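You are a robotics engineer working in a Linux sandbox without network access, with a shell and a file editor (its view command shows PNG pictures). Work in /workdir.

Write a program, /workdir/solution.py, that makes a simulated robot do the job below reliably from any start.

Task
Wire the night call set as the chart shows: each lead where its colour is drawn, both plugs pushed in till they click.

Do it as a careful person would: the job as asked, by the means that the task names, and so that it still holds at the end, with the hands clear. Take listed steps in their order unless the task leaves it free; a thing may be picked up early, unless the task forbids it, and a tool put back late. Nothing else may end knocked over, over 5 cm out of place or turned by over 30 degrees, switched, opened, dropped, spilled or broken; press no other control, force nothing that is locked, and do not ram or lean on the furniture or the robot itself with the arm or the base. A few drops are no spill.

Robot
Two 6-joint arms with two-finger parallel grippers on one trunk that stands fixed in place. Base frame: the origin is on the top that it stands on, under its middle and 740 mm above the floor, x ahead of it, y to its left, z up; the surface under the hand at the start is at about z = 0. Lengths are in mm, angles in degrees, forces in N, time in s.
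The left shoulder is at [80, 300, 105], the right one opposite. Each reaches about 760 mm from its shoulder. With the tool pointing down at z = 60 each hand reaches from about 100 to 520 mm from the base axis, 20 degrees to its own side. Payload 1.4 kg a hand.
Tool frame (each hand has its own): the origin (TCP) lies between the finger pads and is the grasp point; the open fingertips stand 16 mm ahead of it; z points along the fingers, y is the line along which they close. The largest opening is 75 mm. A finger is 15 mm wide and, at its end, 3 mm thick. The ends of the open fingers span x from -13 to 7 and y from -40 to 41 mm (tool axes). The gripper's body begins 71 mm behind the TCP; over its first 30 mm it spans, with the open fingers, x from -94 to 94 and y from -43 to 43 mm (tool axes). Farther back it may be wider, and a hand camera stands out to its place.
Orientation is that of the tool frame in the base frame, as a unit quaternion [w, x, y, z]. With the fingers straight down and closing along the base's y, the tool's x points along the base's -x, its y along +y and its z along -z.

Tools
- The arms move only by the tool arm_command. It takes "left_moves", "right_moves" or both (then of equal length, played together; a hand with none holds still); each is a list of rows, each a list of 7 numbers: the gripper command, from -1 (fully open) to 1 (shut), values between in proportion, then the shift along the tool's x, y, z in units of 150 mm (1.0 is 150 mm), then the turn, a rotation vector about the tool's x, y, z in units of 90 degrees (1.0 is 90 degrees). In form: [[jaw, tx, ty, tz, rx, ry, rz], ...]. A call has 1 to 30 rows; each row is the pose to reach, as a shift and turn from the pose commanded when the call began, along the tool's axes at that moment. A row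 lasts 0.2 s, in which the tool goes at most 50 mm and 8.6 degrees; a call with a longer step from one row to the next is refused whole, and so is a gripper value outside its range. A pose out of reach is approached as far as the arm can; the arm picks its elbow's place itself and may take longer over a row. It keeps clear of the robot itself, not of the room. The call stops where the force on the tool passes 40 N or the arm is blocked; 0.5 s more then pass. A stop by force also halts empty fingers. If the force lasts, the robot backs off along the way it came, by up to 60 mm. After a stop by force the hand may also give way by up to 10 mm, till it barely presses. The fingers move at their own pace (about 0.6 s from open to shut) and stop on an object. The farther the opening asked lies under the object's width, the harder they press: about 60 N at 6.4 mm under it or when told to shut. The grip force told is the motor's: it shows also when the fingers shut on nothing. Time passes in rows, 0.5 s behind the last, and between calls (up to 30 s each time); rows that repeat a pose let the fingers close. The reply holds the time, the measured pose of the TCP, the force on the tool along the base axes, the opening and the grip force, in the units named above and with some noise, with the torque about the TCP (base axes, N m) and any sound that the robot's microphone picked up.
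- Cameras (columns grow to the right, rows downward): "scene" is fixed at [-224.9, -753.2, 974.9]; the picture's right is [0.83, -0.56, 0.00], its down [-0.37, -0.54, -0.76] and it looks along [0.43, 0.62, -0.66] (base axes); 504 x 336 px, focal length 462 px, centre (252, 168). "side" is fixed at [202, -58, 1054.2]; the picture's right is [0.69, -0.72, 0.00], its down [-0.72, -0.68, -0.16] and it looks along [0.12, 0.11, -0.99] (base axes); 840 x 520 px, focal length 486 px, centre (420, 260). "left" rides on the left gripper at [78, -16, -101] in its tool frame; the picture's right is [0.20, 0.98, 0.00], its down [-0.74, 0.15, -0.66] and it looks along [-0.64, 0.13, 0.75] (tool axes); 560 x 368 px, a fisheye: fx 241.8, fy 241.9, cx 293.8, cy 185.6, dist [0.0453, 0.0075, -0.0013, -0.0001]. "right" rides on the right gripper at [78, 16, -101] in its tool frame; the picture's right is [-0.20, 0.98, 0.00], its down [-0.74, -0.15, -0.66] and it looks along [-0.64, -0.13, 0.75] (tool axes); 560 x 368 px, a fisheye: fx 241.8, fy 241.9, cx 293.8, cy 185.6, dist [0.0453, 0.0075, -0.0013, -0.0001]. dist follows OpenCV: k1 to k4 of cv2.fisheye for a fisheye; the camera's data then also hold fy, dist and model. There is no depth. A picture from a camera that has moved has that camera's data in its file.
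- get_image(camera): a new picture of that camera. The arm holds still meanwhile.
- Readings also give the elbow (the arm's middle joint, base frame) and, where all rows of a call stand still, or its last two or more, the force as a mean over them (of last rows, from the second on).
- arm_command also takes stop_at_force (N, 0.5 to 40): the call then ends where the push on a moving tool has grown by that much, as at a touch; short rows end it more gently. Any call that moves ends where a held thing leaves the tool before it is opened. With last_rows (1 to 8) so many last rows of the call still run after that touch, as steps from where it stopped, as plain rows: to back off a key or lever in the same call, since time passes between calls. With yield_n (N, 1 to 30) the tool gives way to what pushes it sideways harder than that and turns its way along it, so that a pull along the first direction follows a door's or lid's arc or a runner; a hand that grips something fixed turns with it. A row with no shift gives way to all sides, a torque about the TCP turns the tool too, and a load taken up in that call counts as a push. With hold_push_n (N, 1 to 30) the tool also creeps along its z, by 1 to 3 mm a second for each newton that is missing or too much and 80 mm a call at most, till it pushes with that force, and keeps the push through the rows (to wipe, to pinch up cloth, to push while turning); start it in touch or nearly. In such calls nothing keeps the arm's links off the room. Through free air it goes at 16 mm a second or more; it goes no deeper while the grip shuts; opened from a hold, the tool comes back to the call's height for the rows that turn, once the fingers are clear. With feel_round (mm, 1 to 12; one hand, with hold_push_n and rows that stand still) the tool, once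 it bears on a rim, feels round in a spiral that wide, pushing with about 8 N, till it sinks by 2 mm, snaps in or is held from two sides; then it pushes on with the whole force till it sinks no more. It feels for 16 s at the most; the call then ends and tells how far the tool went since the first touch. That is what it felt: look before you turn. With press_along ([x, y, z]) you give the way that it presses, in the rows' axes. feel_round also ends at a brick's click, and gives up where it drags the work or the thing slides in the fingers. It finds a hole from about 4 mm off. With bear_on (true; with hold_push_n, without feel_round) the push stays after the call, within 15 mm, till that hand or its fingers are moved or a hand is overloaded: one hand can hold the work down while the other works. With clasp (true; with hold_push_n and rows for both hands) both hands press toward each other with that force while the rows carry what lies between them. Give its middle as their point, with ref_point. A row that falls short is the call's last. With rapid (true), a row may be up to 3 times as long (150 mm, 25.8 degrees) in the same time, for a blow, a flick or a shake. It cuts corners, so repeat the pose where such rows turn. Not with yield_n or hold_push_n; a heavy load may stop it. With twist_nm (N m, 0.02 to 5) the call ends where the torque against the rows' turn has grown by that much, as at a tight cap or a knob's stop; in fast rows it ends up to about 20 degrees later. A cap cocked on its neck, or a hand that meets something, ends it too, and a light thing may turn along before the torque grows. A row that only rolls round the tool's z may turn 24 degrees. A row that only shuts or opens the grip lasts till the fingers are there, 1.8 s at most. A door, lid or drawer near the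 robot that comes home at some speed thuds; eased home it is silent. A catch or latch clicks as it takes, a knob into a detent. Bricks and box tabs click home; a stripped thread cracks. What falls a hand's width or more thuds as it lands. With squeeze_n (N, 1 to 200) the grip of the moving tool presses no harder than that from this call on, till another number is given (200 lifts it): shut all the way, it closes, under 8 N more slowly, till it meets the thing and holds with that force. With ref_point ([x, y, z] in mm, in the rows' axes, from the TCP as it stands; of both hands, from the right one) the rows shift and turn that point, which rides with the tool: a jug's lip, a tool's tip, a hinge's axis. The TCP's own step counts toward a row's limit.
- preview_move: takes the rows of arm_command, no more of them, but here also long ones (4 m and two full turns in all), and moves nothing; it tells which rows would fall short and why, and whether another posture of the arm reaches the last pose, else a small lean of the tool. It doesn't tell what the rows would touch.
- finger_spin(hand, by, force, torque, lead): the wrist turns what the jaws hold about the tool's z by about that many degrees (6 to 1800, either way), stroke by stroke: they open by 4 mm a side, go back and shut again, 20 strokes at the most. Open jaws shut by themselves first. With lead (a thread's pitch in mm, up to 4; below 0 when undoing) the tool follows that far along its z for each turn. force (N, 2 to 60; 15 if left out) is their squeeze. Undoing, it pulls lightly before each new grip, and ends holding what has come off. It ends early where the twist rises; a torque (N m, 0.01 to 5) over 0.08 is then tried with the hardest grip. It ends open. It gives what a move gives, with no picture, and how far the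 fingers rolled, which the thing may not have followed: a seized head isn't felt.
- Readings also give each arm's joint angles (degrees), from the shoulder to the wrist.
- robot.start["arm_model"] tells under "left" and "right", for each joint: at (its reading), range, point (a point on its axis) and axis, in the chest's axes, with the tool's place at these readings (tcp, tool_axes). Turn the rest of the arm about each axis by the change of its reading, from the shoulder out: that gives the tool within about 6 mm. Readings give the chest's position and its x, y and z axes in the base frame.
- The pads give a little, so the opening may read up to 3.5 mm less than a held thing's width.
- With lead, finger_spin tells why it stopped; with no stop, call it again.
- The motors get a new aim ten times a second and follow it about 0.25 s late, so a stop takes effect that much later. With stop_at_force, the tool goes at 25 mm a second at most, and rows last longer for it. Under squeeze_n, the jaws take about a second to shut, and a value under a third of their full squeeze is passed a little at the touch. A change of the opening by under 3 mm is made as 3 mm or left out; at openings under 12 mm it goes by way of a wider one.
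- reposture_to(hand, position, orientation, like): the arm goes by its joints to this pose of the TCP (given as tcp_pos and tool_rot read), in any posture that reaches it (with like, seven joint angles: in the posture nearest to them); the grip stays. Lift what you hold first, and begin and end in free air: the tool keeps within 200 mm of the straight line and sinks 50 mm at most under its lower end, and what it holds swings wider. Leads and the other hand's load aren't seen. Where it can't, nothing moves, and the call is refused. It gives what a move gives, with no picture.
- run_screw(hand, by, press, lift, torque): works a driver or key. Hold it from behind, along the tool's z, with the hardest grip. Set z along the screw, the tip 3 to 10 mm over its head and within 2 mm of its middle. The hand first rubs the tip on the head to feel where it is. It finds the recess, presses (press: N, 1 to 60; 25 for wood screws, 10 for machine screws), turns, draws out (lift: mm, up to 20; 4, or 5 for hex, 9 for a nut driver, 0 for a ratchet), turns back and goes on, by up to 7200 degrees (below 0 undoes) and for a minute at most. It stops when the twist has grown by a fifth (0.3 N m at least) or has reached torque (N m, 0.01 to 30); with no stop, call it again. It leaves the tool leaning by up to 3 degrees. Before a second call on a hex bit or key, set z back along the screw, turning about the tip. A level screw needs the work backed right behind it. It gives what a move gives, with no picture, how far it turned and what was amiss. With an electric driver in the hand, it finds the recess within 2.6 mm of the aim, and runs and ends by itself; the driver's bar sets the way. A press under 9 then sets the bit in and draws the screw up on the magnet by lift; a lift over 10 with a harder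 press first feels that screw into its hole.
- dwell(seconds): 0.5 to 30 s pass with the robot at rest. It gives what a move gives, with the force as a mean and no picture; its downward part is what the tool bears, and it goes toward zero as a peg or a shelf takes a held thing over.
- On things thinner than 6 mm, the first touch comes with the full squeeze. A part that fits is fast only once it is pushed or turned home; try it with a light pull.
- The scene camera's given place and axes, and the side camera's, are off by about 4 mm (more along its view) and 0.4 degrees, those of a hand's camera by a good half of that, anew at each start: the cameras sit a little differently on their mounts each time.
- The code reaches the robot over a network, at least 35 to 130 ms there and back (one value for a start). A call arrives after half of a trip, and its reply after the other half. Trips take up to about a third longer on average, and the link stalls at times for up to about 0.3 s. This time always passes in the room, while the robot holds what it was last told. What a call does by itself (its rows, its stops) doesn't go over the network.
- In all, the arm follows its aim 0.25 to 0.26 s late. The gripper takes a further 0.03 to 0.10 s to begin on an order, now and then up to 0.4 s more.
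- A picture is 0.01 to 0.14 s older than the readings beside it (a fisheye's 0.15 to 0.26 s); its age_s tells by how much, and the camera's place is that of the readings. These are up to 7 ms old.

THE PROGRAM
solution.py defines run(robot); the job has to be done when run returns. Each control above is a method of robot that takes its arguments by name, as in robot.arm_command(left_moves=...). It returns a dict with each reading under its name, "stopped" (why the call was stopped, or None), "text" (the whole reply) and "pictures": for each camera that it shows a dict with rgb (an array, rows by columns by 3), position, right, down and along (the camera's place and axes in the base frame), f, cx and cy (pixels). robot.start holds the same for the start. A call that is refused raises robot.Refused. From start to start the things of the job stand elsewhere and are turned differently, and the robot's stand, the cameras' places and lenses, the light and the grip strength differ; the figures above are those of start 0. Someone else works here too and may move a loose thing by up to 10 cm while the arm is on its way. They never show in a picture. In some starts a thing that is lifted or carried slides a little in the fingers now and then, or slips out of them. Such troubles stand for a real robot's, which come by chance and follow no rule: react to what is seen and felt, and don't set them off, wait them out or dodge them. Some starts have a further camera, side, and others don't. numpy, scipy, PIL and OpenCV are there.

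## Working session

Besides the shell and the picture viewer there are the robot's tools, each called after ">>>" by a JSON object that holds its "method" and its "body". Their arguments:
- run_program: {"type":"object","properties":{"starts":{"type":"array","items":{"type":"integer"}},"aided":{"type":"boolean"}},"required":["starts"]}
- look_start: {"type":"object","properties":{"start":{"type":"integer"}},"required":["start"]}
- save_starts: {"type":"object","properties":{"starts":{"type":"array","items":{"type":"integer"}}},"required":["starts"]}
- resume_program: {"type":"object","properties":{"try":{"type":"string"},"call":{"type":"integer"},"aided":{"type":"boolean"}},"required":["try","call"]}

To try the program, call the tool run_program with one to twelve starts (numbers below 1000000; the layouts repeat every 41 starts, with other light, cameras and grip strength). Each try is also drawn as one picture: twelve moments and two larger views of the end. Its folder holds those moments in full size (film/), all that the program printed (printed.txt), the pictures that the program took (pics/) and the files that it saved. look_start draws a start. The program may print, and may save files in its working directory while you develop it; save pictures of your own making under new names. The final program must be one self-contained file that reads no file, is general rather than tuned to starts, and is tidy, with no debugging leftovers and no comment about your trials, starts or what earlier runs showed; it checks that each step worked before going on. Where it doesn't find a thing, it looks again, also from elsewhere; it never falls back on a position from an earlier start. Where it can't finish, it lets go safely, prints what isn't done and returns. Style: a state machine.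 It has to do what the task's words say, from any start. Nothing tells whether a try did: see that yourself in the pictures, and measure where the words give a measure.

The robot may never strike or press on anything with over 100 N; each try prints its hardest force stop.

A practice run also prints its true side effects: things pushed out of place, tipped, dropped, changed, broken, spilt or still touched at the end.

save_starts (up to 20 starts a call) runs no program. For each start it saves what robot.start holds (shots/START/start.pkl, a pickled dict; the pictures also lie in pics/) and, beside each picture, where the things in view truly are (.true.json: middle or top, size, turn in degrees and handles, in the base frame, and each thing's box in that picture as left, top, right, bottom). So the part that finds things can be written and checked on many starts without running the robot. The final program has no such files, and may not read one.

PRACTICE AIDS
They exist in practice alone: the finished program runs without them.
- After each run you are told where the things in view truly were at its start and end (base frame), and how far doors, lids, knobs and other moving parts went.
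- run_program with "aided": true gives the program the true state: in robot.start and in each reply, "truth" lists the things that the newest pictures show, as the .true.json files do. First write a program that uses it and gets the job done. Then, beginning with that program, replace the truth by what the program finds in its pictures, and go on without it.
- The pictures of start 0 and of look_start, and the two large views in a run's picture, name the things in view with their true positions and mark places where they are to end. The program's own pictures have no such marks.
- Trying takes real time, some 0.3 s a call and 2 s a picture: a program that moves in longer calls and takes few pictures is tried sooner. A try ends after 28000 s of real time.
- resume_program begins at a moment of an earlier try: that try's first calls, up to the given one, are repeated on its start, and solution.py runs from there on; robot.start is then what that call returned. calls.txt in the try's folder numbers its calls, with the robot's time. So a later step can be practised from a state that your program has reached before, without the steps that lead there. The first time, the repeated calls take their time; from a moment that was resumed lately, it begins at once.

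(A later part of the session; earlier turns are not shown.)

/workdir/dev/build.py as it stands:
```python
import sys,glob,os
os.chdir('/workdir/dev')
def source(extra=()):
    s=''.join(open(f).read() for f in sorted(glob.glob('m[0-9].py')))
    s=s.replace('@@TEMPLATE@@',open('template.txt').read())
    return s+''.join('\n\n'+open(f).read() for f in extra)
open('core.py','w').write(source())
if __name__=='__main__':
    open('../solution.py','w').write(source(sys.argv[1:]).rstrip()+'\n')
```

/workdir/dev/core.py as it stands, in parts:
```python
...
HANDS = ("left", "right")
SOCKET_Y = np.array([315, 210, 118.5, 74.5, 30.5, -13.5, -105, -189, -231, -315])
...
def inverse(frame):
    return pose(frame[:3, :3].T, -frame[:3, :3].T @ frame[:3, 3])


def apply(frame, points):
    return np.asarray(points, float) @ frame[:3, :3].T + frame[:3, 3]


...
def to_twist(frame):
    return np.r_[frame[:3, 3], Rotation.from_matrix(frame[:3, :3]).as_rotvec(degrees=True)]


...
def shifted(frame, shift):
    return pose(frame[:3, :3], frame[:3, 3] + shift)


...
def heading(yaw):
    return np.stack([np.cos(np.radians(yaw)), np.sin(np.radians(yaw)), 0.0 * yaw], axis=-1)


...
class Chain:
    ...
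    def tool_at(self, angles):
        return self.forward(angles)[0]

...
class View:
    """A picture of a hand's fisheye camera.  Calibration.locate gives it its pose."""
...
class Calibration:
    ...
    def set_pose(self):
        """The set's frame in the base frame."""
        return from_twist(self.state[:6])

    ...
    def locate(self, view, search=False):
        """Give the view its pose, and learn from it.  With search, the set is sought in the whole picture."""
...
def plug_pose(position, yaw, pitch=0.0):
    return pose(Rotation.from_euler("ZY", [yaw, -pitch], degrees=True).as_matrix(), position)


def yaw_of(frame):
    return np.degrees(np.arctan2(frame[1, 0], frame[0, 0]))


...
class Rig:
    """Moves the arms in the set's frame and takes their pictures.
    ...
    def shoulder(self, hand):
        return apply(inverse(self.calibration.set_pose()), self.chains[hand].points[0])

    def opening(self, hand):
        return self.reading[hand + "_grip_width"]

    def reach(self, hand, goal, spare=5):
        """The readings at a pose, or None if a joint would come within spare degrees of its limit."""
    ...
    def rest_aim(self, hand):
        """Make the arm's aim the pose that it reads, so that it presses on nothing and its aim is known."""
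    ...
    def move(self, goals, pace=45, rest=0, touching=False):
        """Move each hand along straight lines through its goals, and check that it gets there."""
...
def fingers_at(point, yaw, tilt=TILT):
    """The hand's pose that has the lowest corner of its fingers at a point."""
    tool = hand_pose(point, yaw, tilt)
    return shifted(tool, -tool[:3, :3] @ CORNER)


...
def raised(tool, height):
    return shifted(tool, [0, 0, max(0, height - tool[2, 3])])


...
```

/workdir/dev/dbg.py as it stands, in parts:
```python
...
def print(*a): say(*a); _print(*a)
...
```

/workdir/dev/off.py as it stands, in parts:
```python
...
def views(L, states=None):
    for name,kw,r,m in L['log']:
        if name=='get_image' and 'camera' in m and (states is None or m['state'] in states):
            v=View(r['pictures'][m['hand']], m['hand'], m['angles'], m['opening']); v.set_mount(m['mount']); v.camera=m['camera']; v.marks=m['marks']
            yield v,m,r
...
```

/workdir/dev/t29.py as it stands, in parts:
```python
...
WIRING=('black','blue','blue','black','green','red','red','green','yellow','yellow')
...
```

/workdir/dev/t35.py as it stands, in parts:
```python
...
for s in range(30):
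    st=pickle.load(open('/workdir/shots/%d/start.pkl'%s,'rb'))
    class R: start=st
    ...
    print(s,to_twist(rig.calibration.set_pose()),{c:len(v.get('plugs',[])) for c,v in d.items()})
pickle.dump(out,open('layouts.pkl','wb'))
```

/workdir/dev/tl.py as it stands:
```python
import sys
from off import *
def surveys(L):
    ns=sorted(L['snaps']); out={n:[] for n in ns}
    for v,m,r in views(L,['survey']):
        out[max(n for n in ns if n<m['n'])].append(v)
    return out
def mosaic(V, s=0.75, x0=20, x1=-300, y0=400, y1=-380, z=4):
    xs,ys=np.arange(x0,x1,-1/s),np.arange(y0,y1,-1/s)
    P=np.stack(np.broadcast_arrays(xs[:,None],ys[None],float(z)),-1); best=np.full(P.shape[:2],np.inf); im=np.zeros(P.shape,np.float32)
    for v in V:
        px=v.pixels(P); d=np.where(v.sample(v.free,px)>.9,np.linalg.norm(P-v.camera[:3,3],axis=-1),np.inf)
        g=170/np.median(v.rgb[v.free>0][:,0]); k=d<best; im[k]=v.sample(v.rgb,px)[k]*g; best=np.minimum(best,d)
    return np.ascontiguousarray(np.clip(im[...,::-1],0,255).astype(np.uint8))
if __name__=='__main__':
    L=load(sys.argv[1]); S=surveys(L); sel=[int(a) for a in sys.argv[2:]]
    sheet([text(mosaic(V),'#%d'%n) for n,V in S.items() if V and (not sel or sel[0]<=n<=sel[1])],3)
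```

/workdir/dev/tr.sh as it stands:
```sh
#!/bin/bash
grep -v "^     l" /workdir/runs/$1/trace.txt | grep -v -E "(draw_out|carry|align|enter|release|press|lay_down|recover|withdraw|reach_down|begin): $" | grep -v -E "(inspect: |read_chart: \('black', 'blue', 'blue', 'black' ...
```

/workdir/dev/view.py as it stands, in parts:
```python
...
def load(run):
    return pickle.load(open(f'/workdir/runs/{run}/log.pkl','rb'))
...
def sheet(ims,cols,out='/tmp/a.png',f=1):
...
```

>>> {"method": "run_program", "body": {"starts": [0]}}

```text
start 0: the program ran to its end; ended at 50 s after 423 calls; force stops 0; side effects: none; picture: runs/019_start0/film.png
truly, at the start (base frame, mm): black lead middle [285.0, -25.0, 2.0]; black plug middle [380.0, 11.0, 6.0], turned -68.0 degrees; black plug middle [406.0, -52.0, 6.0], turned -68.0 degrees; blue lead middle [197.0, -76.0, 3.0]; blue plug middle [325.0, -81.0, 8.0], turned -108.0 degrees; blue plug middle [304.0, -146.0, 8.0], turned -108.0 degrees; red lead middle [243.0, 119.0, 3.0]; red plug middle [348.0, 191.0, 8.0], turned -71.0 degrees; red plug middle [370.0, 126.0, 8.0], turned -71.0 degrees; green lead middle [196.0, 273.0, 2.0]; green plug middle [303.0, 326.0, 6.0], turned -80.0 degrees; green plug middle [315.0, 259.0, 6.0], turned -80.0 degrees; yellow lead middle [287.0, -212.0, 2.0]; yellow plug middle [401.0, -171.0, 6.0], turned -87.0 degrees; yellow plug middle [404.0, -239.0, 6.0], turned -87.0 degrees
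truly, at the end (base frame, mm): black lead middle [285.0, -25.0, 2.0]; black plug middle [380.0, 11.0, 6.0], turned -68.0 degrees; black plug middle [406.0, -52.0, 6.0], turned -68.0 degrees; blue lead middle [197.0, -76.0, 3.0]; blue plug middle [325.0, -81.0, 8.0], turned -108.0 degrees; blue plug middle [304.0, -146.0, 8.0], turned -108.0 degrees; red lead middle [243.0, 119.0, 3.0]; red plug middle [348.0, 191.0, 8.0], turned -71.0 degrees; red plug middle [370.0, 126.0, 8.0], turned -71.0 degrees; green lead middle [196.0, 273.0, 2.0]; green plug middle [303.0, 326.0, 6.0], turned -80.0 degrees; green plug middle [315.0, 259.0, 6.0], turned -80.0 degrees; yellow lead middle [287.0, -212.0, 2.0]; yellow plug middle [401.0, -171.0, 6.0], turned -87.0 degrees; yellow plug middle [404.0, -239.0, 6.0], turned -87.0 degrees
 140  2   2   2   2   2   2   2 
  110  2   0   1   2   2   2   2 
   80  2   0   1   2   2   2   2 
   50  0   3*  3*  3*  2   2   2 
yaw 0 z 100 tilt 2
  170  2   2   2   2   2   2   2 
  140  2   2   2   2   2   2   2 
  110  2   2   2   2   2   2   2 
   80  2   2   1   2   2   2   2 
   50  2   2*  3*  3*  2   2   2 
yaw 35 z 12 tilt 34
  170  1   2   2   2   2   2   2 
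  140  1   1   1   2   2   2   2 
  110  1   1   1   2   2   2   2*
   80  1   3   3   1   2*  5*  5*
   50  1   3   3*  3*  5*  5*  1*
yaw 35 z 12 tilt 18
  170  2   2   2   2   2   2   2 
  140  1   1   2   2   2   2   2 
  110  1   1   2   2   2   2   2 
   80  1   3   1   1   2   2   2 
   50  1   3   3   3   1   2   1*
yaw 35 z 12 tilt 2
  170  2   2   2   2   2   2   2 
  140  2   2   2   2   2   2   2 
  110  0   1   2   2   2   2   2 
   80  1   1   1   1   2   2   2 
   50  1   3   3   1   2   2   2 
yaw -35 z 12 tilt 34
  170  2   0   0   1   1   2   2 
  140  0   0   1   1   1   2   2 
  110  0   0   1   3   1   1   2 
   80  0*  1   3   3   1   2   2 
   50  1*  3*  3*  3   1   2   2 
yaw -35 z 12 tilt 18
  170  2   2   0   1   2   2   2 
  140  2   0   1   1   1   2   2 
  110  2   0   1   3   1   2   2 
   80  0   1   1   3   1   2   2 
   50  0   3   3   3   0   2   2 
yaw -35 z 12 tilt 2
  170  2   2   2   2   2   2   2 
  140  2   2   1   1   2   2   2 
  110  2   0   1   1   2   2   2 
   80  2   1   1   1   2   2   2 
   50  0   1   3   3   2   2   2 
0 "left hand would fall short: row 1 (row 1: the arm would meet the robot's body; short by 122.0 mm and 0.0 degrees; another posture of the arm reaches the last pose)"
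1 "left hand would fall short: row 1 (row 1: the arm would meet the robot's body; short by 93.0 mm and 0.0 degrees; no clear posture reaches the last pose from here; it does with the tool turned by [-18.0, 21.0, -12.0] degrees about the base axes)"
2 'every row is in reach'
3 "left hand would fall short: row 1 (row 1: the arm would meet the robot's body; short by 83.0 mm and 0.0 degrees; no clear posture reaches the last pose from here)"
4 'left hand would fall short: row 1 (row 1: joint 4 at its end (1 is at the shoulder); short by 21.0 mm and 0.0 degrees; no clear posture reaches the last pose from here)'
5 'left hand would fall short: row 1 (row 1: joint 6 at its end (1 is at the shoulder); short by 8.0 mm and 1.0 degrees; no clear posture reaches the last pose from here; it does with the tool turned by [-13.0, 4.0, -6.0] degrees about the base axes)'
```

```bash
cd /workdir/runs/019_start0; head -32 printed.txt; ls; cat /workdir/runs/019_start0/calls.txt | head -5
```

```text
yaw 0 z 12 tilt 34
  170  0   1   1   1   2   2   2 
  140  1   1   3   1   2   2   2 
  110  1   1   3   1   2   2   2 
   80  0   1   3*  1   2   2   1 
   50  1   3   3*  3   1   2   2 
yaw 0 z 12 tilt 18
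  170  2   1   1   2   2   2   2 
  140  0   1   1   2   2   2   2 
  110  0   1   3   1   2   2   2 
   80  0   1   3   1   2   2   2 
   50  0   3   3   3   1   2   2 
yaw 0 z 12 tilt 2
  170  2   2   2   2   2   2   2 
  140  2   1   1   2   2   2   2 
  110  0   1   1   2   2   2   2 
   80  0   1   3   2   2   2   2 
   50  0   1   3   1   2   2   2 
yaw 0 z 100 tilt 34
  170  2   2   1   2   2   2   2 
  140  2   1   1   2   2   2   2 
  110  0   1   1   2   2   2   2 
   80  0   0*  1   2*  2   2   2 
   50  0*  3*  3*  4*  2*  2   2 
yaw 0 z 100 tilt 18
  170  2   2   2   2   2   2   2 
  140  2   2   2   2   2   2   2 
  110  2   0   1   2   2   2   2 
   80  2   0   1   2   2   2   2 
   50  0   3*  3*  3*  2   2   2 
yaw 0 z 100 tilt 2
  170  2   2   2   2   2   2   2 
calls.txt
film
film.png
pics
printed.txt
solution.py
1 0.8 s reposture_to
2 1.6 s reposture_to
3 3.7 s arm_command
4 3.8 s preview_move
5 3.9 s preview_move
```

```bash
cd /workdir/dev; cat > e10.py <<'E'
import pickle
def run(robot):
    rig=Rig(robot); rig.calibration.state[:6]=[475,0,0,0,0,0]
    for hand in HANDS: rig.rest_aim(hand)
    rng=np.random.default_rng(0); out=[]
    for hand,sg in (('left',1),('right',-1)):
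      sh=rig.shoulder(hand); rig.jaw[hand]=25.0
      rig.move({hand:[fingers_at([sh[0]+300,sh[1]-60*sg,100],0,34)]})
      origin=inverse(rig.chains[hand].tool_at(rig.aim[hand])); n=0
      while n<330:
        x,y,z,yaw,tilt=rng.uniform(40,250),sg*rng.uniform(-340,170),rng.choice([0,0,50,110]),rng.uniform(-50,50),rng.choice([34,34,22,10])
        if np.hypot(x,y)>260 and np.hypot(x+60,y+300*sg)>230: continue
        g=fingers_at([sh[0]+x,sh[1]+y,z],yaw,tilt); pre=shifted(g,np.r_[90*heading(yaw)[:2],60])
        if rig.reach(hand,g,4) is None or rig.reach(hand,pre,4) is None: continue
        n+=1
        rows=[[0.3,*map(float,to_twist(origin@rig.calibration.set_pose()@p)/[150,150,150,90,90,90])] for p in (shifted(pre,[max(0,260-x-90),0,0]),pre,g)]
        try: t=robot.preview_move(**{hand+'_moves':rows})['text']
        except robot.Refused as r: t='refused '+str(r)
        out.append((hand,x,y,z,yaw,tilt,g,sh,t))
      rig.move({hand:[fingers_at([sh[0]+300,sh[1]+160*sg,130],0,34)]})
    pickle.dump(out,open('prev.pkl','wb'))
E
python3 build.py e10.py
```

```text
(no output)
```

>>> {"method": "run_program", "body": {"starts": [0]}}

```text
start 0: the program ran to its end; ended at 83 s after 666 calls; force stops 0; side effects: none; picture: runs/020_start0/film.png
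truly, at the start (base frame, mm): black lead middle [285.0, -25.0, 2.0]; black plug middle [380.0, 11.0, 6.0], turned -68.0 degrees; black plug middle [406.0, -52.0, 6.0], turned -68.0 degrees; blue lead middle [197.0, -76.0, 3.0]; blue plug middle [325.0, -81.0, 8.0], turned -108.0 degrees; blue plug middle [304.0, -146.0, 8.0], turned -108.0 degrees; red lead middle [243.0, 119.0, 3.0]; red plug middle [348.0, 191.0, 8.0], turned -71.0 degrees; red plug middle [370.0, 126.0, 8.0], turned -71.0 degrees; green lead middle [196.0, 273.0, 2.0]; green plug middle [303.0, 326.0, 6.0], turned -80.0 degrees; green plug middle [315.0, 259.0, 6.0], turned -80.0 degrees; yellow lead middle [287.0, -212.0, 2.0]; yellow plug middle [401.0, -171.0, 6.0], turned -87.0 degrees; yellow plug middle [404.0, -239.0, 6.0], turned -87.0 degrees
truly, at the end (base frame, mm): black lead middle [285.0, -25.0, 2.0]; black plug middle [380.0, 11.0, 6.0], turned -68.0 degrees; black plug middle [406.0, -52.0, 6.0], turned -68.0 degrees; blue lead middle [197.0, -76.0, 3.0]; blue plug middle [325.0, -81.0, 8.0], turned -108.0 degrees; blue plug middle [304.0, -146.0, 8.0], turned -108.0 degrees; red lead middle [243.0, 119.0, 3.0]; red plug middle [348.0, 191.0, 8.0], turned -71.0 degrees; red plug middle [370.0, 126.0, 8.0], turned -71.0 degrees; green lead middle [196.0, 273.0, 2.0]; green plug middle [303.0, 326.0, 6.0], turned -80.0 degrees; green plug middle [315.0, 259.0, 6.0], turned -80.0 degrees; yellow lead middle [287.0, -212.0, 2.0]; yellow plug middle [401.0, -171.0, 6.0], turned -87.0 degrees; yellow plug middle [404.0, -239.0, 6.0], turned -87.0 degrees
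```

```bash
cd /workdir/dev; cat > t38.py <<'E'
from off import *
import pickle,collections,re
D=pickle.load(open('/workdir/runs/020_start0/prev.pkl','rb'))
print(collections.Counter(re.sub(r'[-\d.]+ (mm|deg)|\[.*\]','#',d[-1])[:150] for d in D).most_common(12))
k=1.2; ims=[]
for hand in HANDS:
  for zs in ((0,),(50,),(110,)):
    im=np.full((400,700,3),255,np.uint8); sg=1 if hand=='left' else -1
    px=lambda p:(int((200-sg*p[1])*k),int((200-p[0])*k))
    cv2.circle(im,px((0,0)),int(100*k),(200,200,200),1); cv2.circle(im,px((0,0)),int(60*k),(200,200,200),1); cv2.circle(im,px((-60,-300*sg)),int(100*k),(200,200,200),1)
    for h,x,y,z,yaw,tilt,g,sh,t in D:
        if h!=hand or z not in zs: continue
        c=apply(g,[96,0,-101])-sh
        ok='every row' in t
        col=(0,160,0) if ok else (0,0,255) if 'no clear' in t else (255,0,255)
        cv2.circle(im,px(c),{34:5,22:4,10:2}[tilt],col,-1)
    cv2.putText(im,'%s z%s'%(hand,zs),(5,20),0,.6,(0,0,0)); ims.append(im)
sheet([ims[i] for i in (0,3,1,4,2,5)],2)
E
python3 t38.py
```

```text
[('every row is in reach', 479), ("right hand would fall short: row 3 (row 3: the arm would meet the robot's body; short by # and #rees; no clear posture reaches the last pose from here", 81), ("left hand would fall short: row 3 (row 3: the arm would meet the robot's body; short by # and #rees; no clear posture reaches the last pose from here;", 66), ("left hand would fall short: row 3 (row 3: the arm would meet the robot's body; short by # and #rees; no clear posture reaches the last pose from here)", 14), ("right hand would fall short: row 2, 3 (row 2: the arm would meet the robot's body; short by # and #rees; no clear posture reaches the last pose from h", 11), ("left hand would fall short: row 2, 3 (row 2: the arm would meet the robot's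 body; short by # and #rees; no clear posture reaches the last pose from he", 8), ("left hand would fall short: row 3 (row 3: the arm would meet the robot's body; short by # and #rees; another posture of the arm reaches the last pose)", 1)]
```

View /tmp/a.png

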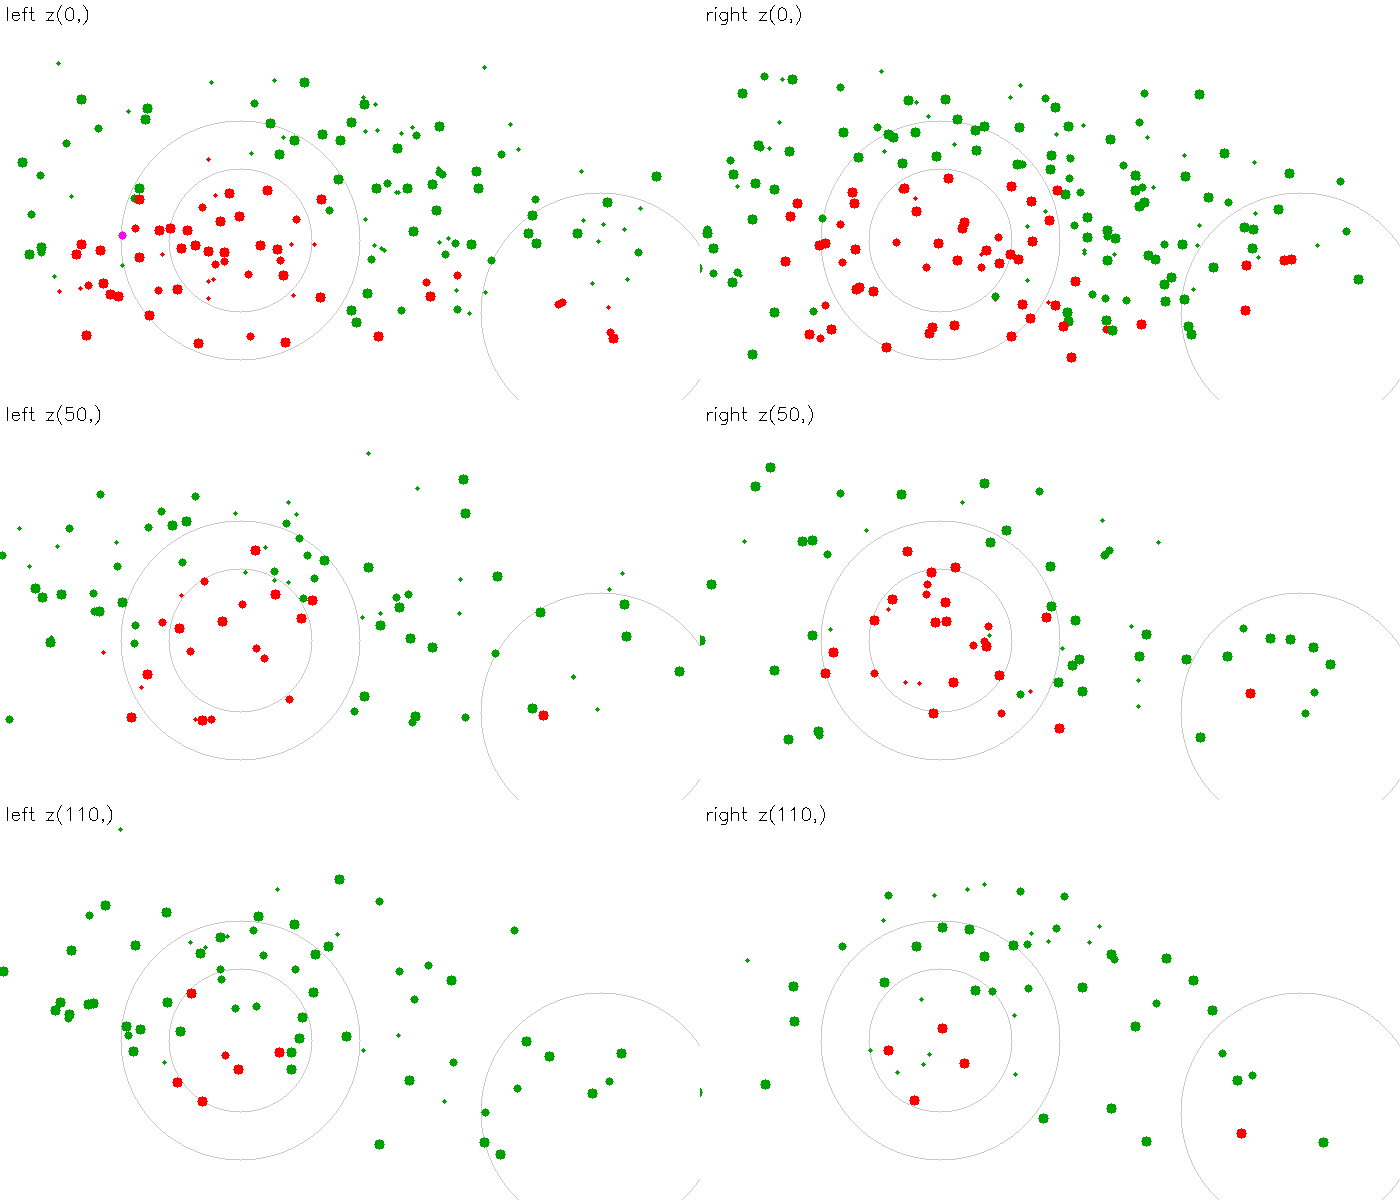

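```bash
cd /workdir/runs; ls -l --time-style=full-iso */solution.py */trace.txt | tail -22 | awk '{print $7,$9}'; for r in 017_start10 017_start16 017_start17 018_start16 018_start17; do tail -1 $r/calls.txt; done; df -h /workdir | tail -1; du -sh .; cd ../dev; ./tr.sh 018_start17
```

```text
03:47:33.700763498 014_start1/solution.py
04:30:54.652270492 014_start1/trace.txt
03:47:35.234432175 014_start2/solution.py
04:26:49.472574146 014_start2/trace.txt
03:47:35.572871957 014_start3/solution.py
04:28:19.042982482 014_start3/trace.txt
06:14:05.171406483 015_start0/solution.py
06:44:42.880165704 015_start0/trace.txt
07:46:01.628317558 016_start1/solution.py
08:13:30.182839285 016_start1/trace.txt
08:17:44.560312300 017_start10/solution.py
08:40:31.714805005 017_start10/trace.txt
08:17:45.136381762 017_start16/solution.py
08:53:35.554667050 017_start16/trace.txt
08:17:46.431712979 017_start17/solution.py
08:40:31.727345504 017_start17/trace.txt
09:11:07.701136893 018_start16/solution.py
10:00:48.313069792 018_start16/trace.txt
09:11:07.721562588 018_start17/solution.py
09:55:58.512508620 018_start17/trace.txt
10:13:10.445042675 019_start0/solution.py
10:15:27.578443821 020_start0/solution.py
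365 478.6 s arm_command
530 687.4 s arm_command
358 458.9 s arm_command
735 917.5 s arm_command
747 945.0 s arm_command
/dev/vda        252G  4.4G   77G   6% /
2.3G	.
#2 t25 survey: bla(-62,-59,3) bla(-52,-127,5) blu(-171,-92,-13) blu(-191,-162,-16) gre(-57,264,-15) gre(-74,199,-15) red(-128,144,10) red(-117,78,10) yel(-117,-289,-29) yel(-83,-229,-29)
#22 t31 choose: right yellow(-117,-289,-29) runup 0 way 0 roll 38 thread 0 round 0 -> 9
#22 t35 approach: [-117. -290.2] yaw -29.2 fit 0.97 runup 0 way 0 thread 0 pull 0 under {}
#28 t41 grip: held [-1.3 0. -0.7 0. 0.4 0. ] w 11.2
#56 t86 survey: bla(-62,-59,3) bla(-52,-127,5) blu(-191,-162,-16) blu(-171,-92,-13) gre(-74,199,-15) gre(-57,264,-15) red(-128,144,10) red(-116,77,10) yel(-71,-226,10)
#68 t86 choose: right yellow(-71,-226,10) runup 0 way 0 roll 38 thread 0 round 0 -> 8
#68 t91 approach: [ -70.9 -225.6] yaw 11.7 fit 0.97 runup 0 way 0 thread 0 pull 0 under {}
#74 t97 grip: held [ 0.3 0. -0.8 0. 0. 0. ] w 10.9
#98 t137 survey: bla(-63,-59,3) bla(-52,-127,5) blu(-191,-162,-16) blu(-171,-92,-13) gre(-57,264,-15) gre(-74,199,-15) red(-128,144,10) red(-116,77,10)
#110 t137 choose: right red(-116,77,10) runup 0 way 0 roll 38 thread 0 round 0 -> 6
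#110 t143 approach: [-116.6 77.9] yaw 11.1 fit 0.98 runup 0 way 0 thread 0 pull 0 under {}
#116 t149 grip: held [ 0.9 0. -0.8 0. 0.2 0. ] w 14.1
#145 t195 survey: bla(-63,-59,3) bla(-51,-127,5) blu(-191,-162,-16) blu(-171,-92,-12) gre(-74,199,-15) gre(-57,264,-15) red(-123,131,63)
#157 t195 choose: right red(-123,131,63) runup 0 way 0 roll 38 thread 0 round 0 -> 5
#157 t201 approach: [-123.7 132.1] yaw 63.4 fit 0.98 runup 0 way 0 thread 0 pull 0 under {}
#163 t207 grip: held [ 0.5 0. -0.9 0. 0.2 0. ] w 13.8
#192 t255 survey: bla(-63,-59,5) bla(-51,-126,6) blu(-191,-161,-16) blu(-171,-93,-13) gre(-57,264,-15) gre(-74,199,-15)
#204 t255 choose: left green(-74,199,-15) runup 0 way 0 roll -38 thread 0 round 0 -> 7
#204 t260 approach: [-75. 199.3] yaw -16.6 fit 0.99 runup 0 way 0 thread 0 pull 0 under {}
#210 t266 grip: held [ 0. 0. -0.4 0. -0.2 0. ] w 10.9
#238 t311 survey: bla(-63,-59,5) bla(-52,-127,6) blu(-191,-162,-16) blu(-172,-95,-14) gre(-106,58,64)
#250 t311 choose: right green(-106,58,64) runup 0 way 0 roll 30 thread 10 round 0 -> 4
#250 t317 approach: [-106.8 58.5] yaw 66.1 fit 0.98 runup 0 way 0 thread 10 pull 0 under {'red': (66, 164)}
#256 t323 grip: held [-2.1 0. -0.9 0. 0.3 0. ] w 10.9
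#276 t359 survey: bla(-62,-59,5) bla(-52,-127,6) blu(-191,-162,-16) blu(-171,-94,-13)
#288 t359 choose: left blue(-171,-94,-13) runup 80 way 13 roll -38 thread 0 round 0 -> 1
#288 t365 approach: [-170.9 -94. ] yaw -16.2 fit 0.98 runup 32 way 12 thread 0 pull 73 under {'green': (-34, 2)}
trouble in reach_down: the fingers are held off the blue lead
#298 t386 survey: bla(-60,-58,-1) bla(-52,-127,6) blu(-191,-162,-16) blu(-170,-91,-18)
#310 t386 choose: right blue(-191,-162,-16) runup 0 way 0 roll 38 thread 0 round 1 -> 2
#310 t391 approach: [-190.8 -162.2] yaw -15.8 fit 0.98 runup 0 way 0 thread 0 pull 0 under {}
#316 t397 grip: held [ 0.3 0. -1.3 0. 0.1 0. ] w 14.1
#354 t454 survey: bla(-59,-58,0) bla(-52,-127,5) blu(-172,-91,-21)
#366 t454 choose: left blue(-172,-91,-21) runup 80 way 18 roll -38 thread 0 round 0 -> 1
#366 t460 approach: [-172.3 -91.8] yaw -21.3 fit 0.96 runup 80 way 21 thread 0 pull 121 under {'red': (-40, 34)}
trouble in approach: the blue lead isn't where it was
#370 t474 survey: bla(-52,-127,6) bla(-59,-58,0) blu(-171,-92,-19)
#382 t474 choose: left blue(-171,-92,-19) runup 96 way 19 roll -38 thread 0 round 0 -> 1
#382 t479 approach: [-171.2 -92.1] yaw -20.0 fit 0.96 runup 96 way 19 thread 0 pull 119 under {'red': (-38, 34)}
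trouble in approach: the blue lead isn't where it was
#386 t493 survey: bla(-52,-127,6) bla(-60,-58,0) blu(-171,-91,-20)
#398 t493 choose: left blue(-171,-91,-20) runup 112 way 19 roll -38 thread 0 round 0 -> 1
#398 t498 approach: [-171.8 -91.9] yaw -20.7 fit 0.96 runup 112 way 21 thread 0 pull 119 under {'red': (-40, 34)}
trouble in approach: the blue lead isn't where it was
#402 t513 survey: bla(-59,-58,0) bla(-51,-127,5) blu(-171,-91,-21)
#414 t513 choose: left blue(-171,-91,-21) runup 128 way 18 roll -38 thread 0 round 0 -> 1
#414 t517 approach: [-172. -91.7] yaw -21.0 fit 0.96 runup 128 way 21 thread 0 pull 119 under {'red': (-42, 34)}
trouble in approach: the blue lead isn't where it was
#418 t532 survey: bla(-59,-58,-1) bla(-51,-127,5) blu(-171,-91,-20)
#430 t532 choose: left blue(-171,-91,-20) runup 80 way 20 roll -38 thread 0 round 0 -> 1
#430 t536 approach: [-172. -91.5] yaw -20.6 fit 0.96 runup 80 way 21 thread 0 pull 119 under {'red': (-42, 36)}
trouble in approach: the blue lead isn't where it was
#434 t551 survey: bla(-60,-58,0) bla(-51,-127,5) blu(-172,-91,-20)
#446 t551 choose: left blue(-172,-91,-20) runup 96 way 20 roll -38 thread 0 round 0 -> 1
#446 t556 approach: [-172.1 -91.8] yaw -20.8 fit 0.96 runup 96 way 27 thread 0 pull 119 under {'red': (-40, 32)}
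trouble in approach: the blue lead isn't where it was
#450 t570 survey: bla(-59,-58,0) bla(-51,-127,5) blu(-171,-92,-19)
#462 t570 choose: left blue(-171,-92,-19) runup 112 way 19 roll -38 thread 0 round 0 -> 1
#462 t575 approach: [-171.2 -92.3] yaw -20.0 fit 0.96 runup 112 way 27 thread 0 pull 119 under {'red': (-40, 34)}
trouble in approach: the blue lead isn't where it was
#466 t589 survey: bla(-52,-127,6) bla(-59,-58,-1) blu(-171,-91,-20)
#478 t589 choose: left blue(-171,-91,-20) runup 128 way 19 roll -38 thread 0 round 0 -> 1
#478 t594 approach: [-172. -91.6] yaw -20.8 fit 0.96 runup 128 way 20 thread 0 pull 119 under {'red': (-44, 34)}
trouble in approach: the blue lead isn't where it was
#482 t608 survey: bla(-59,-58,-1) bla(-52,-127,5) blu(-172,-91,-20)
#494 t608 choose: left blue(-172,-91,-20) runup 64 way 49 roll -38 thread 0 round 0 -> 1
#494 t613 approach: [-172.3 -91.3] yaw -20.6 fit 0.96 runup 64 way 59 thread 0 pull 117 under {'red': (-44, 34)}
trouble in approach: the blue lead isn't where it was
#498 t628 survey: bla(-52,-127,6) bla(-60,-58,-1) blu(-171,-91,-21)
#510 t628 choose: left blue(-171,-91,-21) runup 80 way 19 roll -38 thread 0 round 0 -> 1
#510 t632 approach: [-171.7 -91.8] yaw -21.1 fit 0.96 runup 80 way 23 thread 0 pull 121 under {'red': (-42, 36)}
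trouble in approach: the blue lead isn't where it was
#514 t647 survey: bla(-51,-127,5) bla(-59,-58,-1) blu(-172,-91,-20)
#526 t647 choose: right black(-51,-127,5) behind 106 turned 0 runup 0 way 0 roll None thread 0 round 0 -> (array([-254., -192.]), 0)
#526 t652 approach: [-157.5 -135. ] yaw 6.5 fit 0.99 runup 0 way 0 thread 0 pull 128 under {'green': (44, 88)}
#532 t658 grip: held [-0.3 0. -4.8 0. 0.4 0. ] w 1.0
#545 t684 survey: bla(-143,-196,-15) bla(-73,-61,5) blu(-173,-90,-94)
#557 t684 choose: left blue(-173,-90,-94) runup 80 way 19 roll -38 thread 0 round 0 -> 1
#557 t690 approach: [-172.9 -90.7] yaw -92.1 fit 0.98 runup 80 way 17 thread 0 pull 125 under {'red': (-28, 70)}
trouble in reach_down: the fingers are held off the blue lead
#567 t715 survey: bla(-143,-196,-14) bla(-74,-64,11) blu(-171,-104,-93)
#579 t715 choose: left blue(-171,-104,-93) runup 112 way 19 roll -38 thread 0 round 0 -> 1
#579 t722 approach: [-171.3 -104.3] yaw -93.6 fit 0.96 runup 112 way 15 thread 0 pull 129 under {'red': (-22, 74)}
trouble in reach_down: the left hand is held back
#589 t748 survey: bla(-143,-196,-15) bla(-74,-64,10) blu(-170,-103,-91)
#601 t748 choose: left blue(-170,-103,-91) runup 80 way 16 roll -38 thread 0 round 0 -> 1
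#601 t755 approach: [-170.5 -103.3] yaw -91.8 fit 0.95 runup 80 way 13 thread 0 pull 129 under {'green': (-20, 20), 'red': (-30, 74)}
trouble in reach_down: the fingers are held off the blue lead
#611 t780 survey: bla(-143,-196,-14) bla(-73,-69,17) blu(-158,-118,-92)
#623 t780 choose: right black(-143,-196,-14) runup 0 way 0 roll 30 thread 0 round 1 -> 3
#623 t785 approach: [-143.6 -195.4] yaw -16.0 fit 0.96 runup 0 way 0 thread 0 pull 0 under {}
#629 t791 grip: held [ 0.1 0. -0.7 0. 0.4 0. ] w 10.6
#653 t830 survey: bla(-79,-66,-25) blu(-157,-101,-85)
#665 t830 choose: left black(-79,-66,-25) runup 128 way 15 roll -38 thread 0 round 0 -> 0
#665 t834 approach: [-80. -66.3] yaw -23.7 fit 0.96 runup 128 way 13 thread 0 pull 146 under {'blue': (92, 110), 'green': (60, 60), 'red': (62, 80)}
trouble in reach_down: the fingers are held off the black lead
#675 t859 survey: bla(-68,-111,-64) blu(-81,-126,-83)
#687 t859 choose: left blue(-81,-126,-83) behind 50 turned 0 runup 0 way 5 roll None thread 50 round 0 -> (array([-174., 60.]), 0)
#687 t864 approach: [-90.5 -76. ] yaw -76.7 fit 0.99 runup 0 way 0 thread 50 pull 93 under {'black': (88, 140), 'green': (96, 110), 'red': (-40, 100)}
#693 t870 grip: held [-1.7 0. -6.5 0. 0.3 0. ] w 2.9
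trouble in lay_down: the left hand is held back
#708 t905 survey: bla(-81,-30,-47) blu(-96,-40,-75)
#720 t905 choose: left blue(-96,-40,-75) runup 40 way 29 roll -38 thread 25 round 0 -> 1
#720 t911 approach: [-96.8 -42.5] yaw -74.5 fit 0.98 runup 40 way 12 thread 25 pull 97 under {'black': (96, 136), 'green': (24, 60), 'red': (-6, 0)}
#728 t920 grip: 
trouble in grip: the fingers are shut on 0.0 mm
#731 t936 survey: bla(-50,-49,-37) blu(-63,-68,-66)
#743 t936 choose: 
Not wired: black, blue
#743 t945 finish: 
FILLED [2, 3, 4, 5, 6, 7, 8, 9] troubles 17 rounds 27
```

```bash
cd /workdir/dev; python3 tl.py 018_start17
```

```text
(no output)
```

View /tmp/a.png

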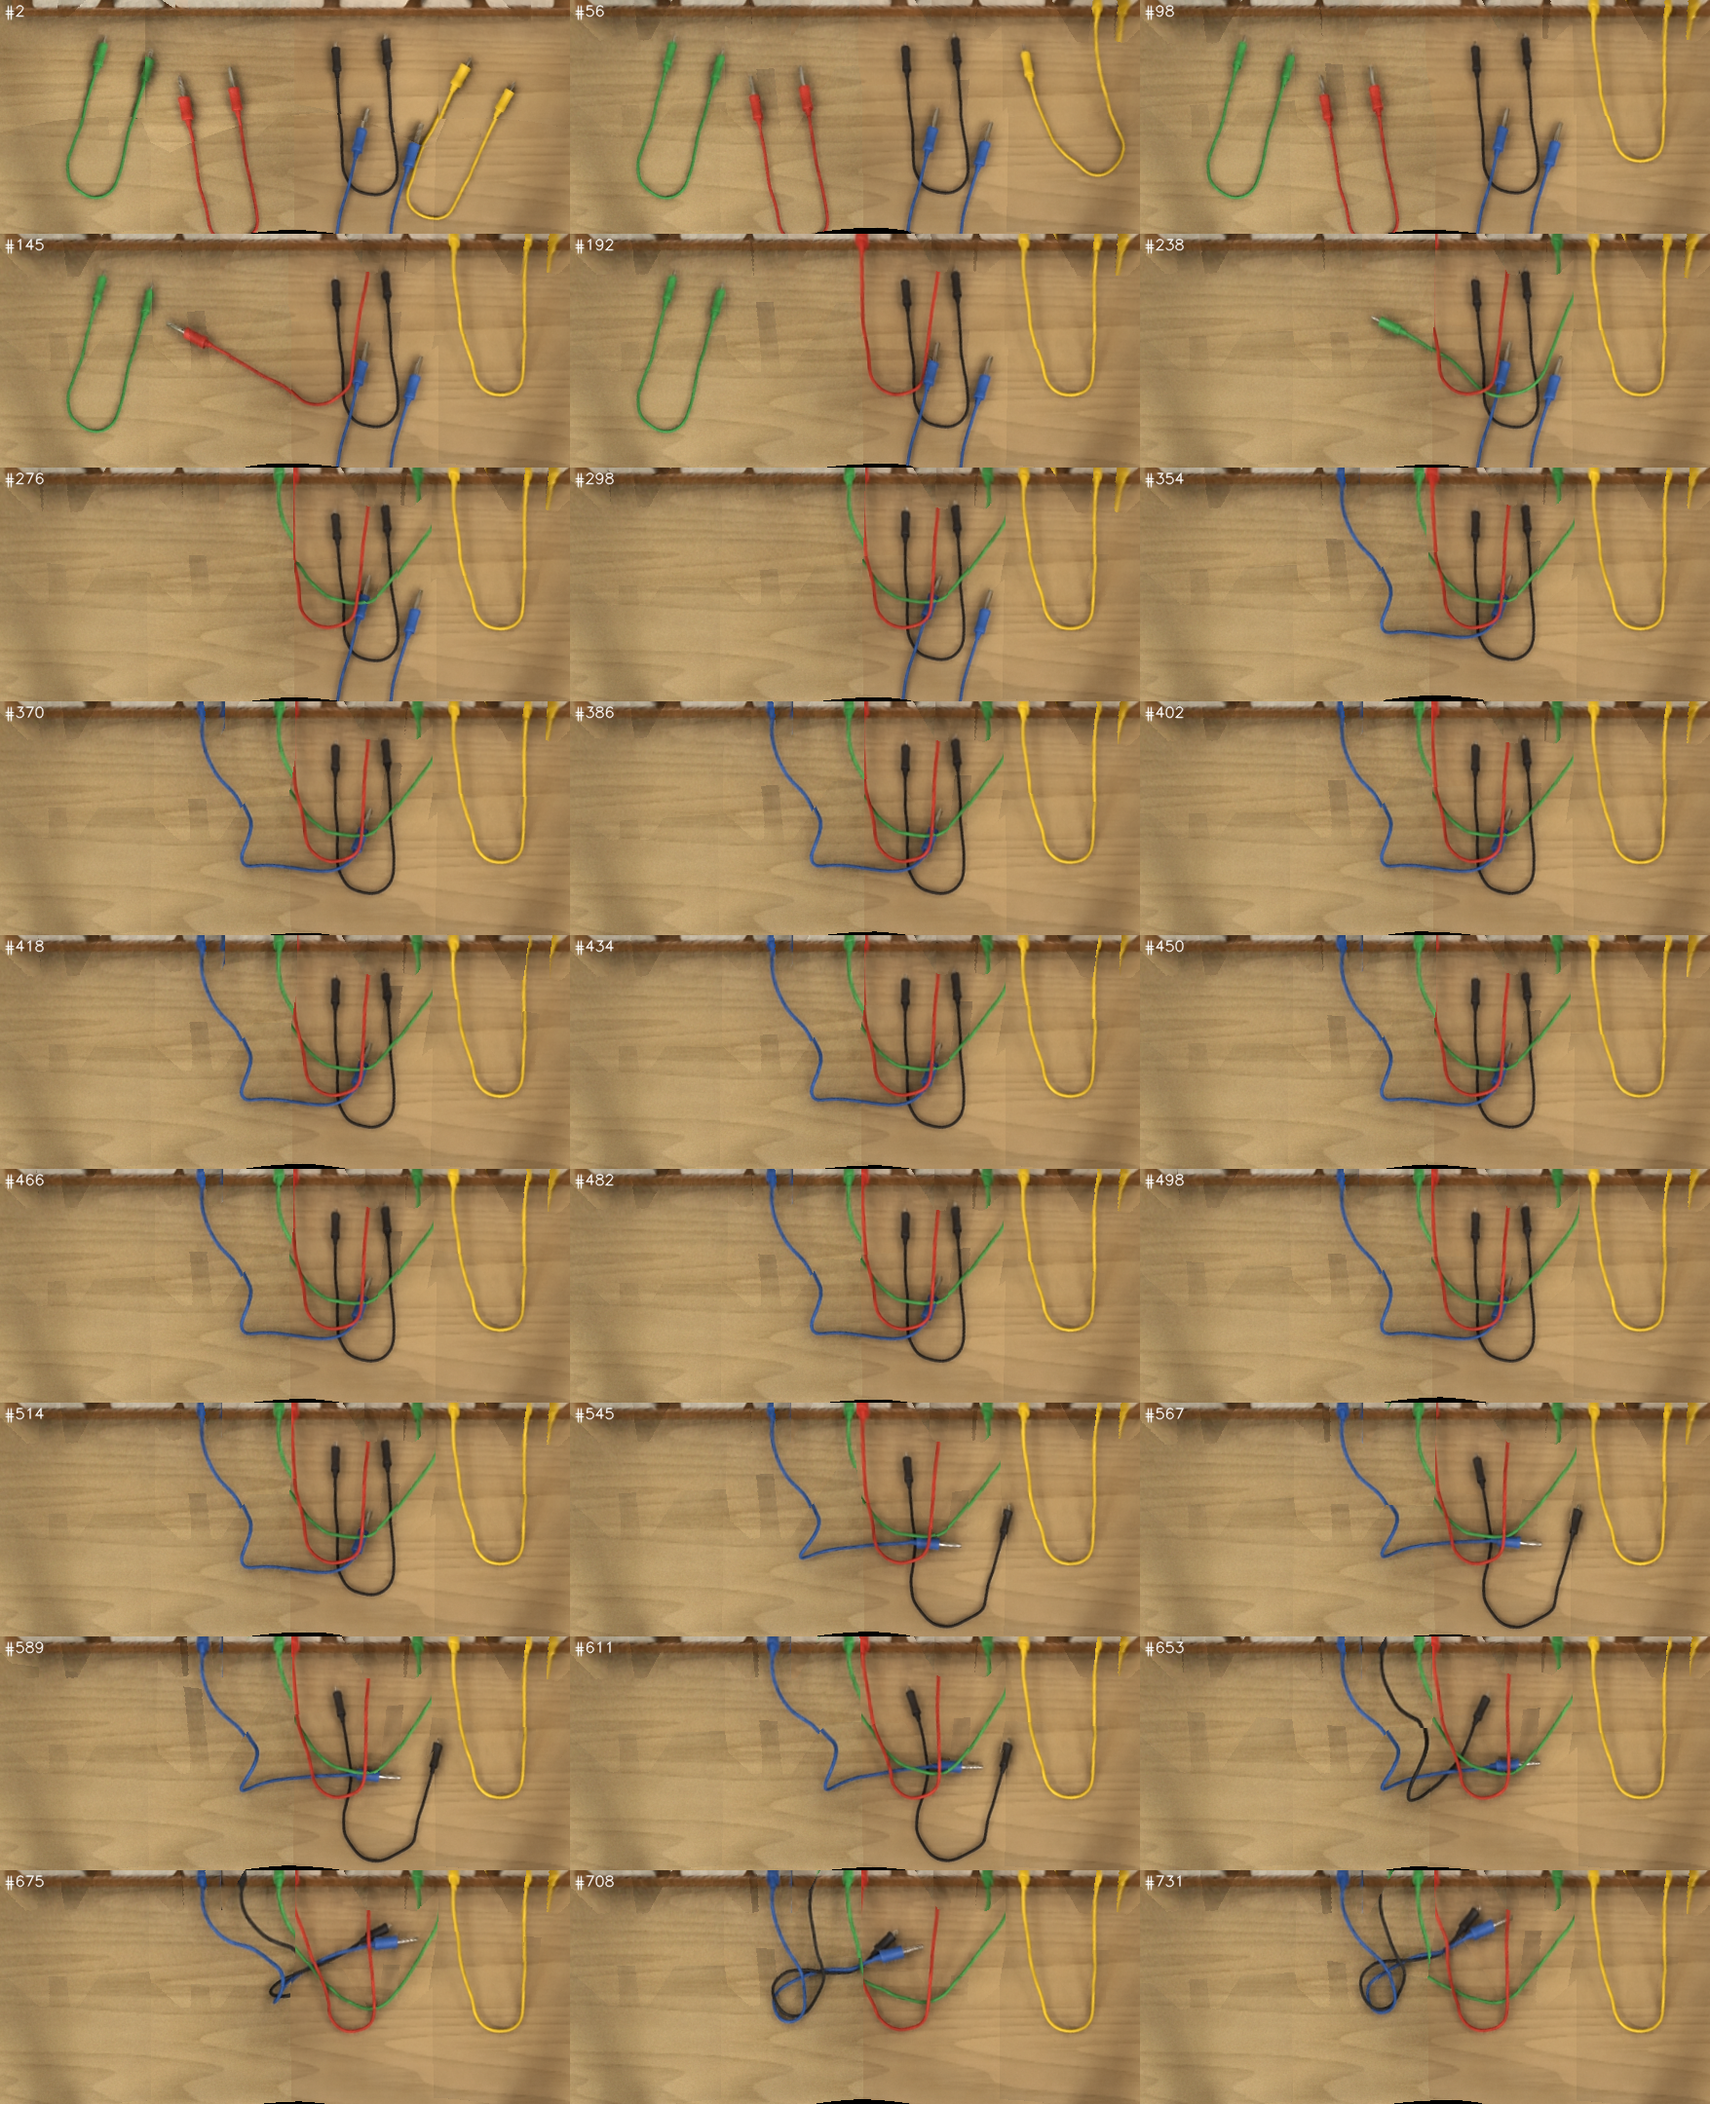

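```bash
cd /workdir/dev; mkdir -p old/v18; cp m?.py old/v18/; cat > t39.py <<'E'
from off import *
import pickle,itertools
from t29 import WIRING
L=pickle.load(open('layouts.pkl','rb'))
def depth(colour,P):
    ys=SOCKET_Y[[s for s,w in enumerate(WIRING) if w==colour]]; half=np.ptp(ys)/2
    return P[...,0]+np.sqrt(205**2-half**2)*(1-np.abs((P[...,1]-ys.mean())/(half+18))**(2 if half>80 else 4))
for s,l in L.items():
    st=pickle.load(open('/workdir/shots/%d/start.pkl'%s,'rb'))
    class R: start=st
    rig=Rig(R)
    for hand in HANDS: rig.calibration.locate(View(st['pictures'][hand],hand,rig.angles[hand],rig.opening(hand)),True)
    def can(hand,f,tilt=34):
        t=fingers_at([*apply(f,[-6,0,0])[:2],0],yaw_of(f),tilt)
        c=apply(rig.calibration.set_pose()@t,[96,0,-101])[:2]; d=c-rig.chains[hand].points[0,:2]
        if np.hypot(*(d/[80,145]))<1 or d[0]<-25 or np.hypot(*c)<75: return False
        return all(rig.reach(hand,raised(t,z),6) is not None for z in (0,85))
    info=[]
    for c,v in l['leads'].items():
        for p in sorted(v['plugs'],key=lambda p:-p[1]):
            ss=np.arange(0,161,10); P=np.array(p[:3])-ss[:,None]*heading(p[3])
            ok=np.array([any(can(h,plug_pose(q,p[3])) for h in HANDS) for q in P])
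            info.append((c,P,ok))
    def summary(order):
        out=''
        for c,P,ok in info:
            e=order[:order.index(c)]
            if not e: continue
            d=np.max([depth(k,P) for k in e],axis=0)
            if d[0]>0: out+=' %s%s%s'%(c[:3],'L' if P is [i for i in info if i[0]==c][0][1] else 'R','' if (ok&(d<-15)).any() else '!')
        return out
    print('%2d X:%-28s M:%-28s Y:%-28s'%(s,summary(('blue','black','red','green','yellow')),summary(('blue','red','green','black','yellow')),summary(('red','green','blue','black','yellow'))), 'ungrippable' if not all(i[2][0] for i in info) else '')
E
python3 t39.py
```

```text
 0 X: redL redR yelL              M: blaR redL redR yelL         Y: blaR bluL yelL              
 1 X: redL greR                   M: blaL blaR redL              Y: blaL blaR bluL              
 2 X: redL! redR                  M: blaR redL! redR             Y: blaR bluL                   
 3 X: redL redR greR              M: blaR redL redR              Y: blaR bluL bluR              
 4 X: redL redR                   M: blaR redL redR              Y: blaR bluR                   
 5 X: redL redR!                  M: blaL blaR! redL redR!       Y: blaL blaR! bluL bluR        
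 6 X: redL!                       M: blaR redL!                  Y: blaR bluL bluR              
 7 X: redL                        M: blaL blaR redL              Y: blaL blaR bluL              
 8 X: redL! redR yelL yelR        M: blaL blaR! redL! yelL yelR  Y: blaL blaR! bluL! yelL yelR  
 9 X: redL! greR                  M: blaR redL!                  Y: blaR bluL bluR              
10 X: redL! greL! greR! yelL      M: blaL blaR redL! greR! yelL  Y: blaL blaR bluL! yelL        
11 X: redL greR                   M: blaR redL                   Y: blaR bluL bluR              
12 X: redL greR                   M: blaR redL                   Y: blaR bluL                   
13 X: redL redR! greR             M: blaR! redL redR!            Y: blaR!                       
14 X: redL! greR                  M: blaL blaR redL!             Y: blaL blaR bluL              
15 X: redL redR                   M: blaR redL redR              Y: blaR bluL bluR              
16 X: redL greL greR              M: blaL blaR redL greL greR    Y: blaL blaR                   
17 X: redL greL greR              M: blaL blaR redL greR         Y: blaL blaR bluL              
18 X: redL greL greR              M: blaR redL greR              Y: blaR bluL                   
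19 X: redL! greR yelL             M: blaR redL! yelL             Y: blaR bluR yelL              
20 X: redL greR                   M: blaL blaR redL              Y: blaL blaR bluL              
21 X: redL greL greR!             M: redL greR!                  Y: bluL                        
22 X: redL                        M: redL                        Y: bluL bluR                   
23 X: redL redR greR              M: blaR redL                   Y: blaR bluL                   
24 X: redL! redR                  M: blaL blaR redL!             Y: blaL blaR bluL!             
25 X: redL greR                   M: blaL! blaR redL             Y: blaL! blaR bluL             
26 X: redL! greR                  M: blaR! redL!                 Y: blaR! bluL                  
27 X: redL! redR greR!            M: blaL blaR! redL! redR       Y: blaL blaR! bluL             
28 X: redL                        M: blaR redL                   Y: blaR bluL                   
29 X: redL!                       M: blaR redL!                  Y: blaR bluL                   
```

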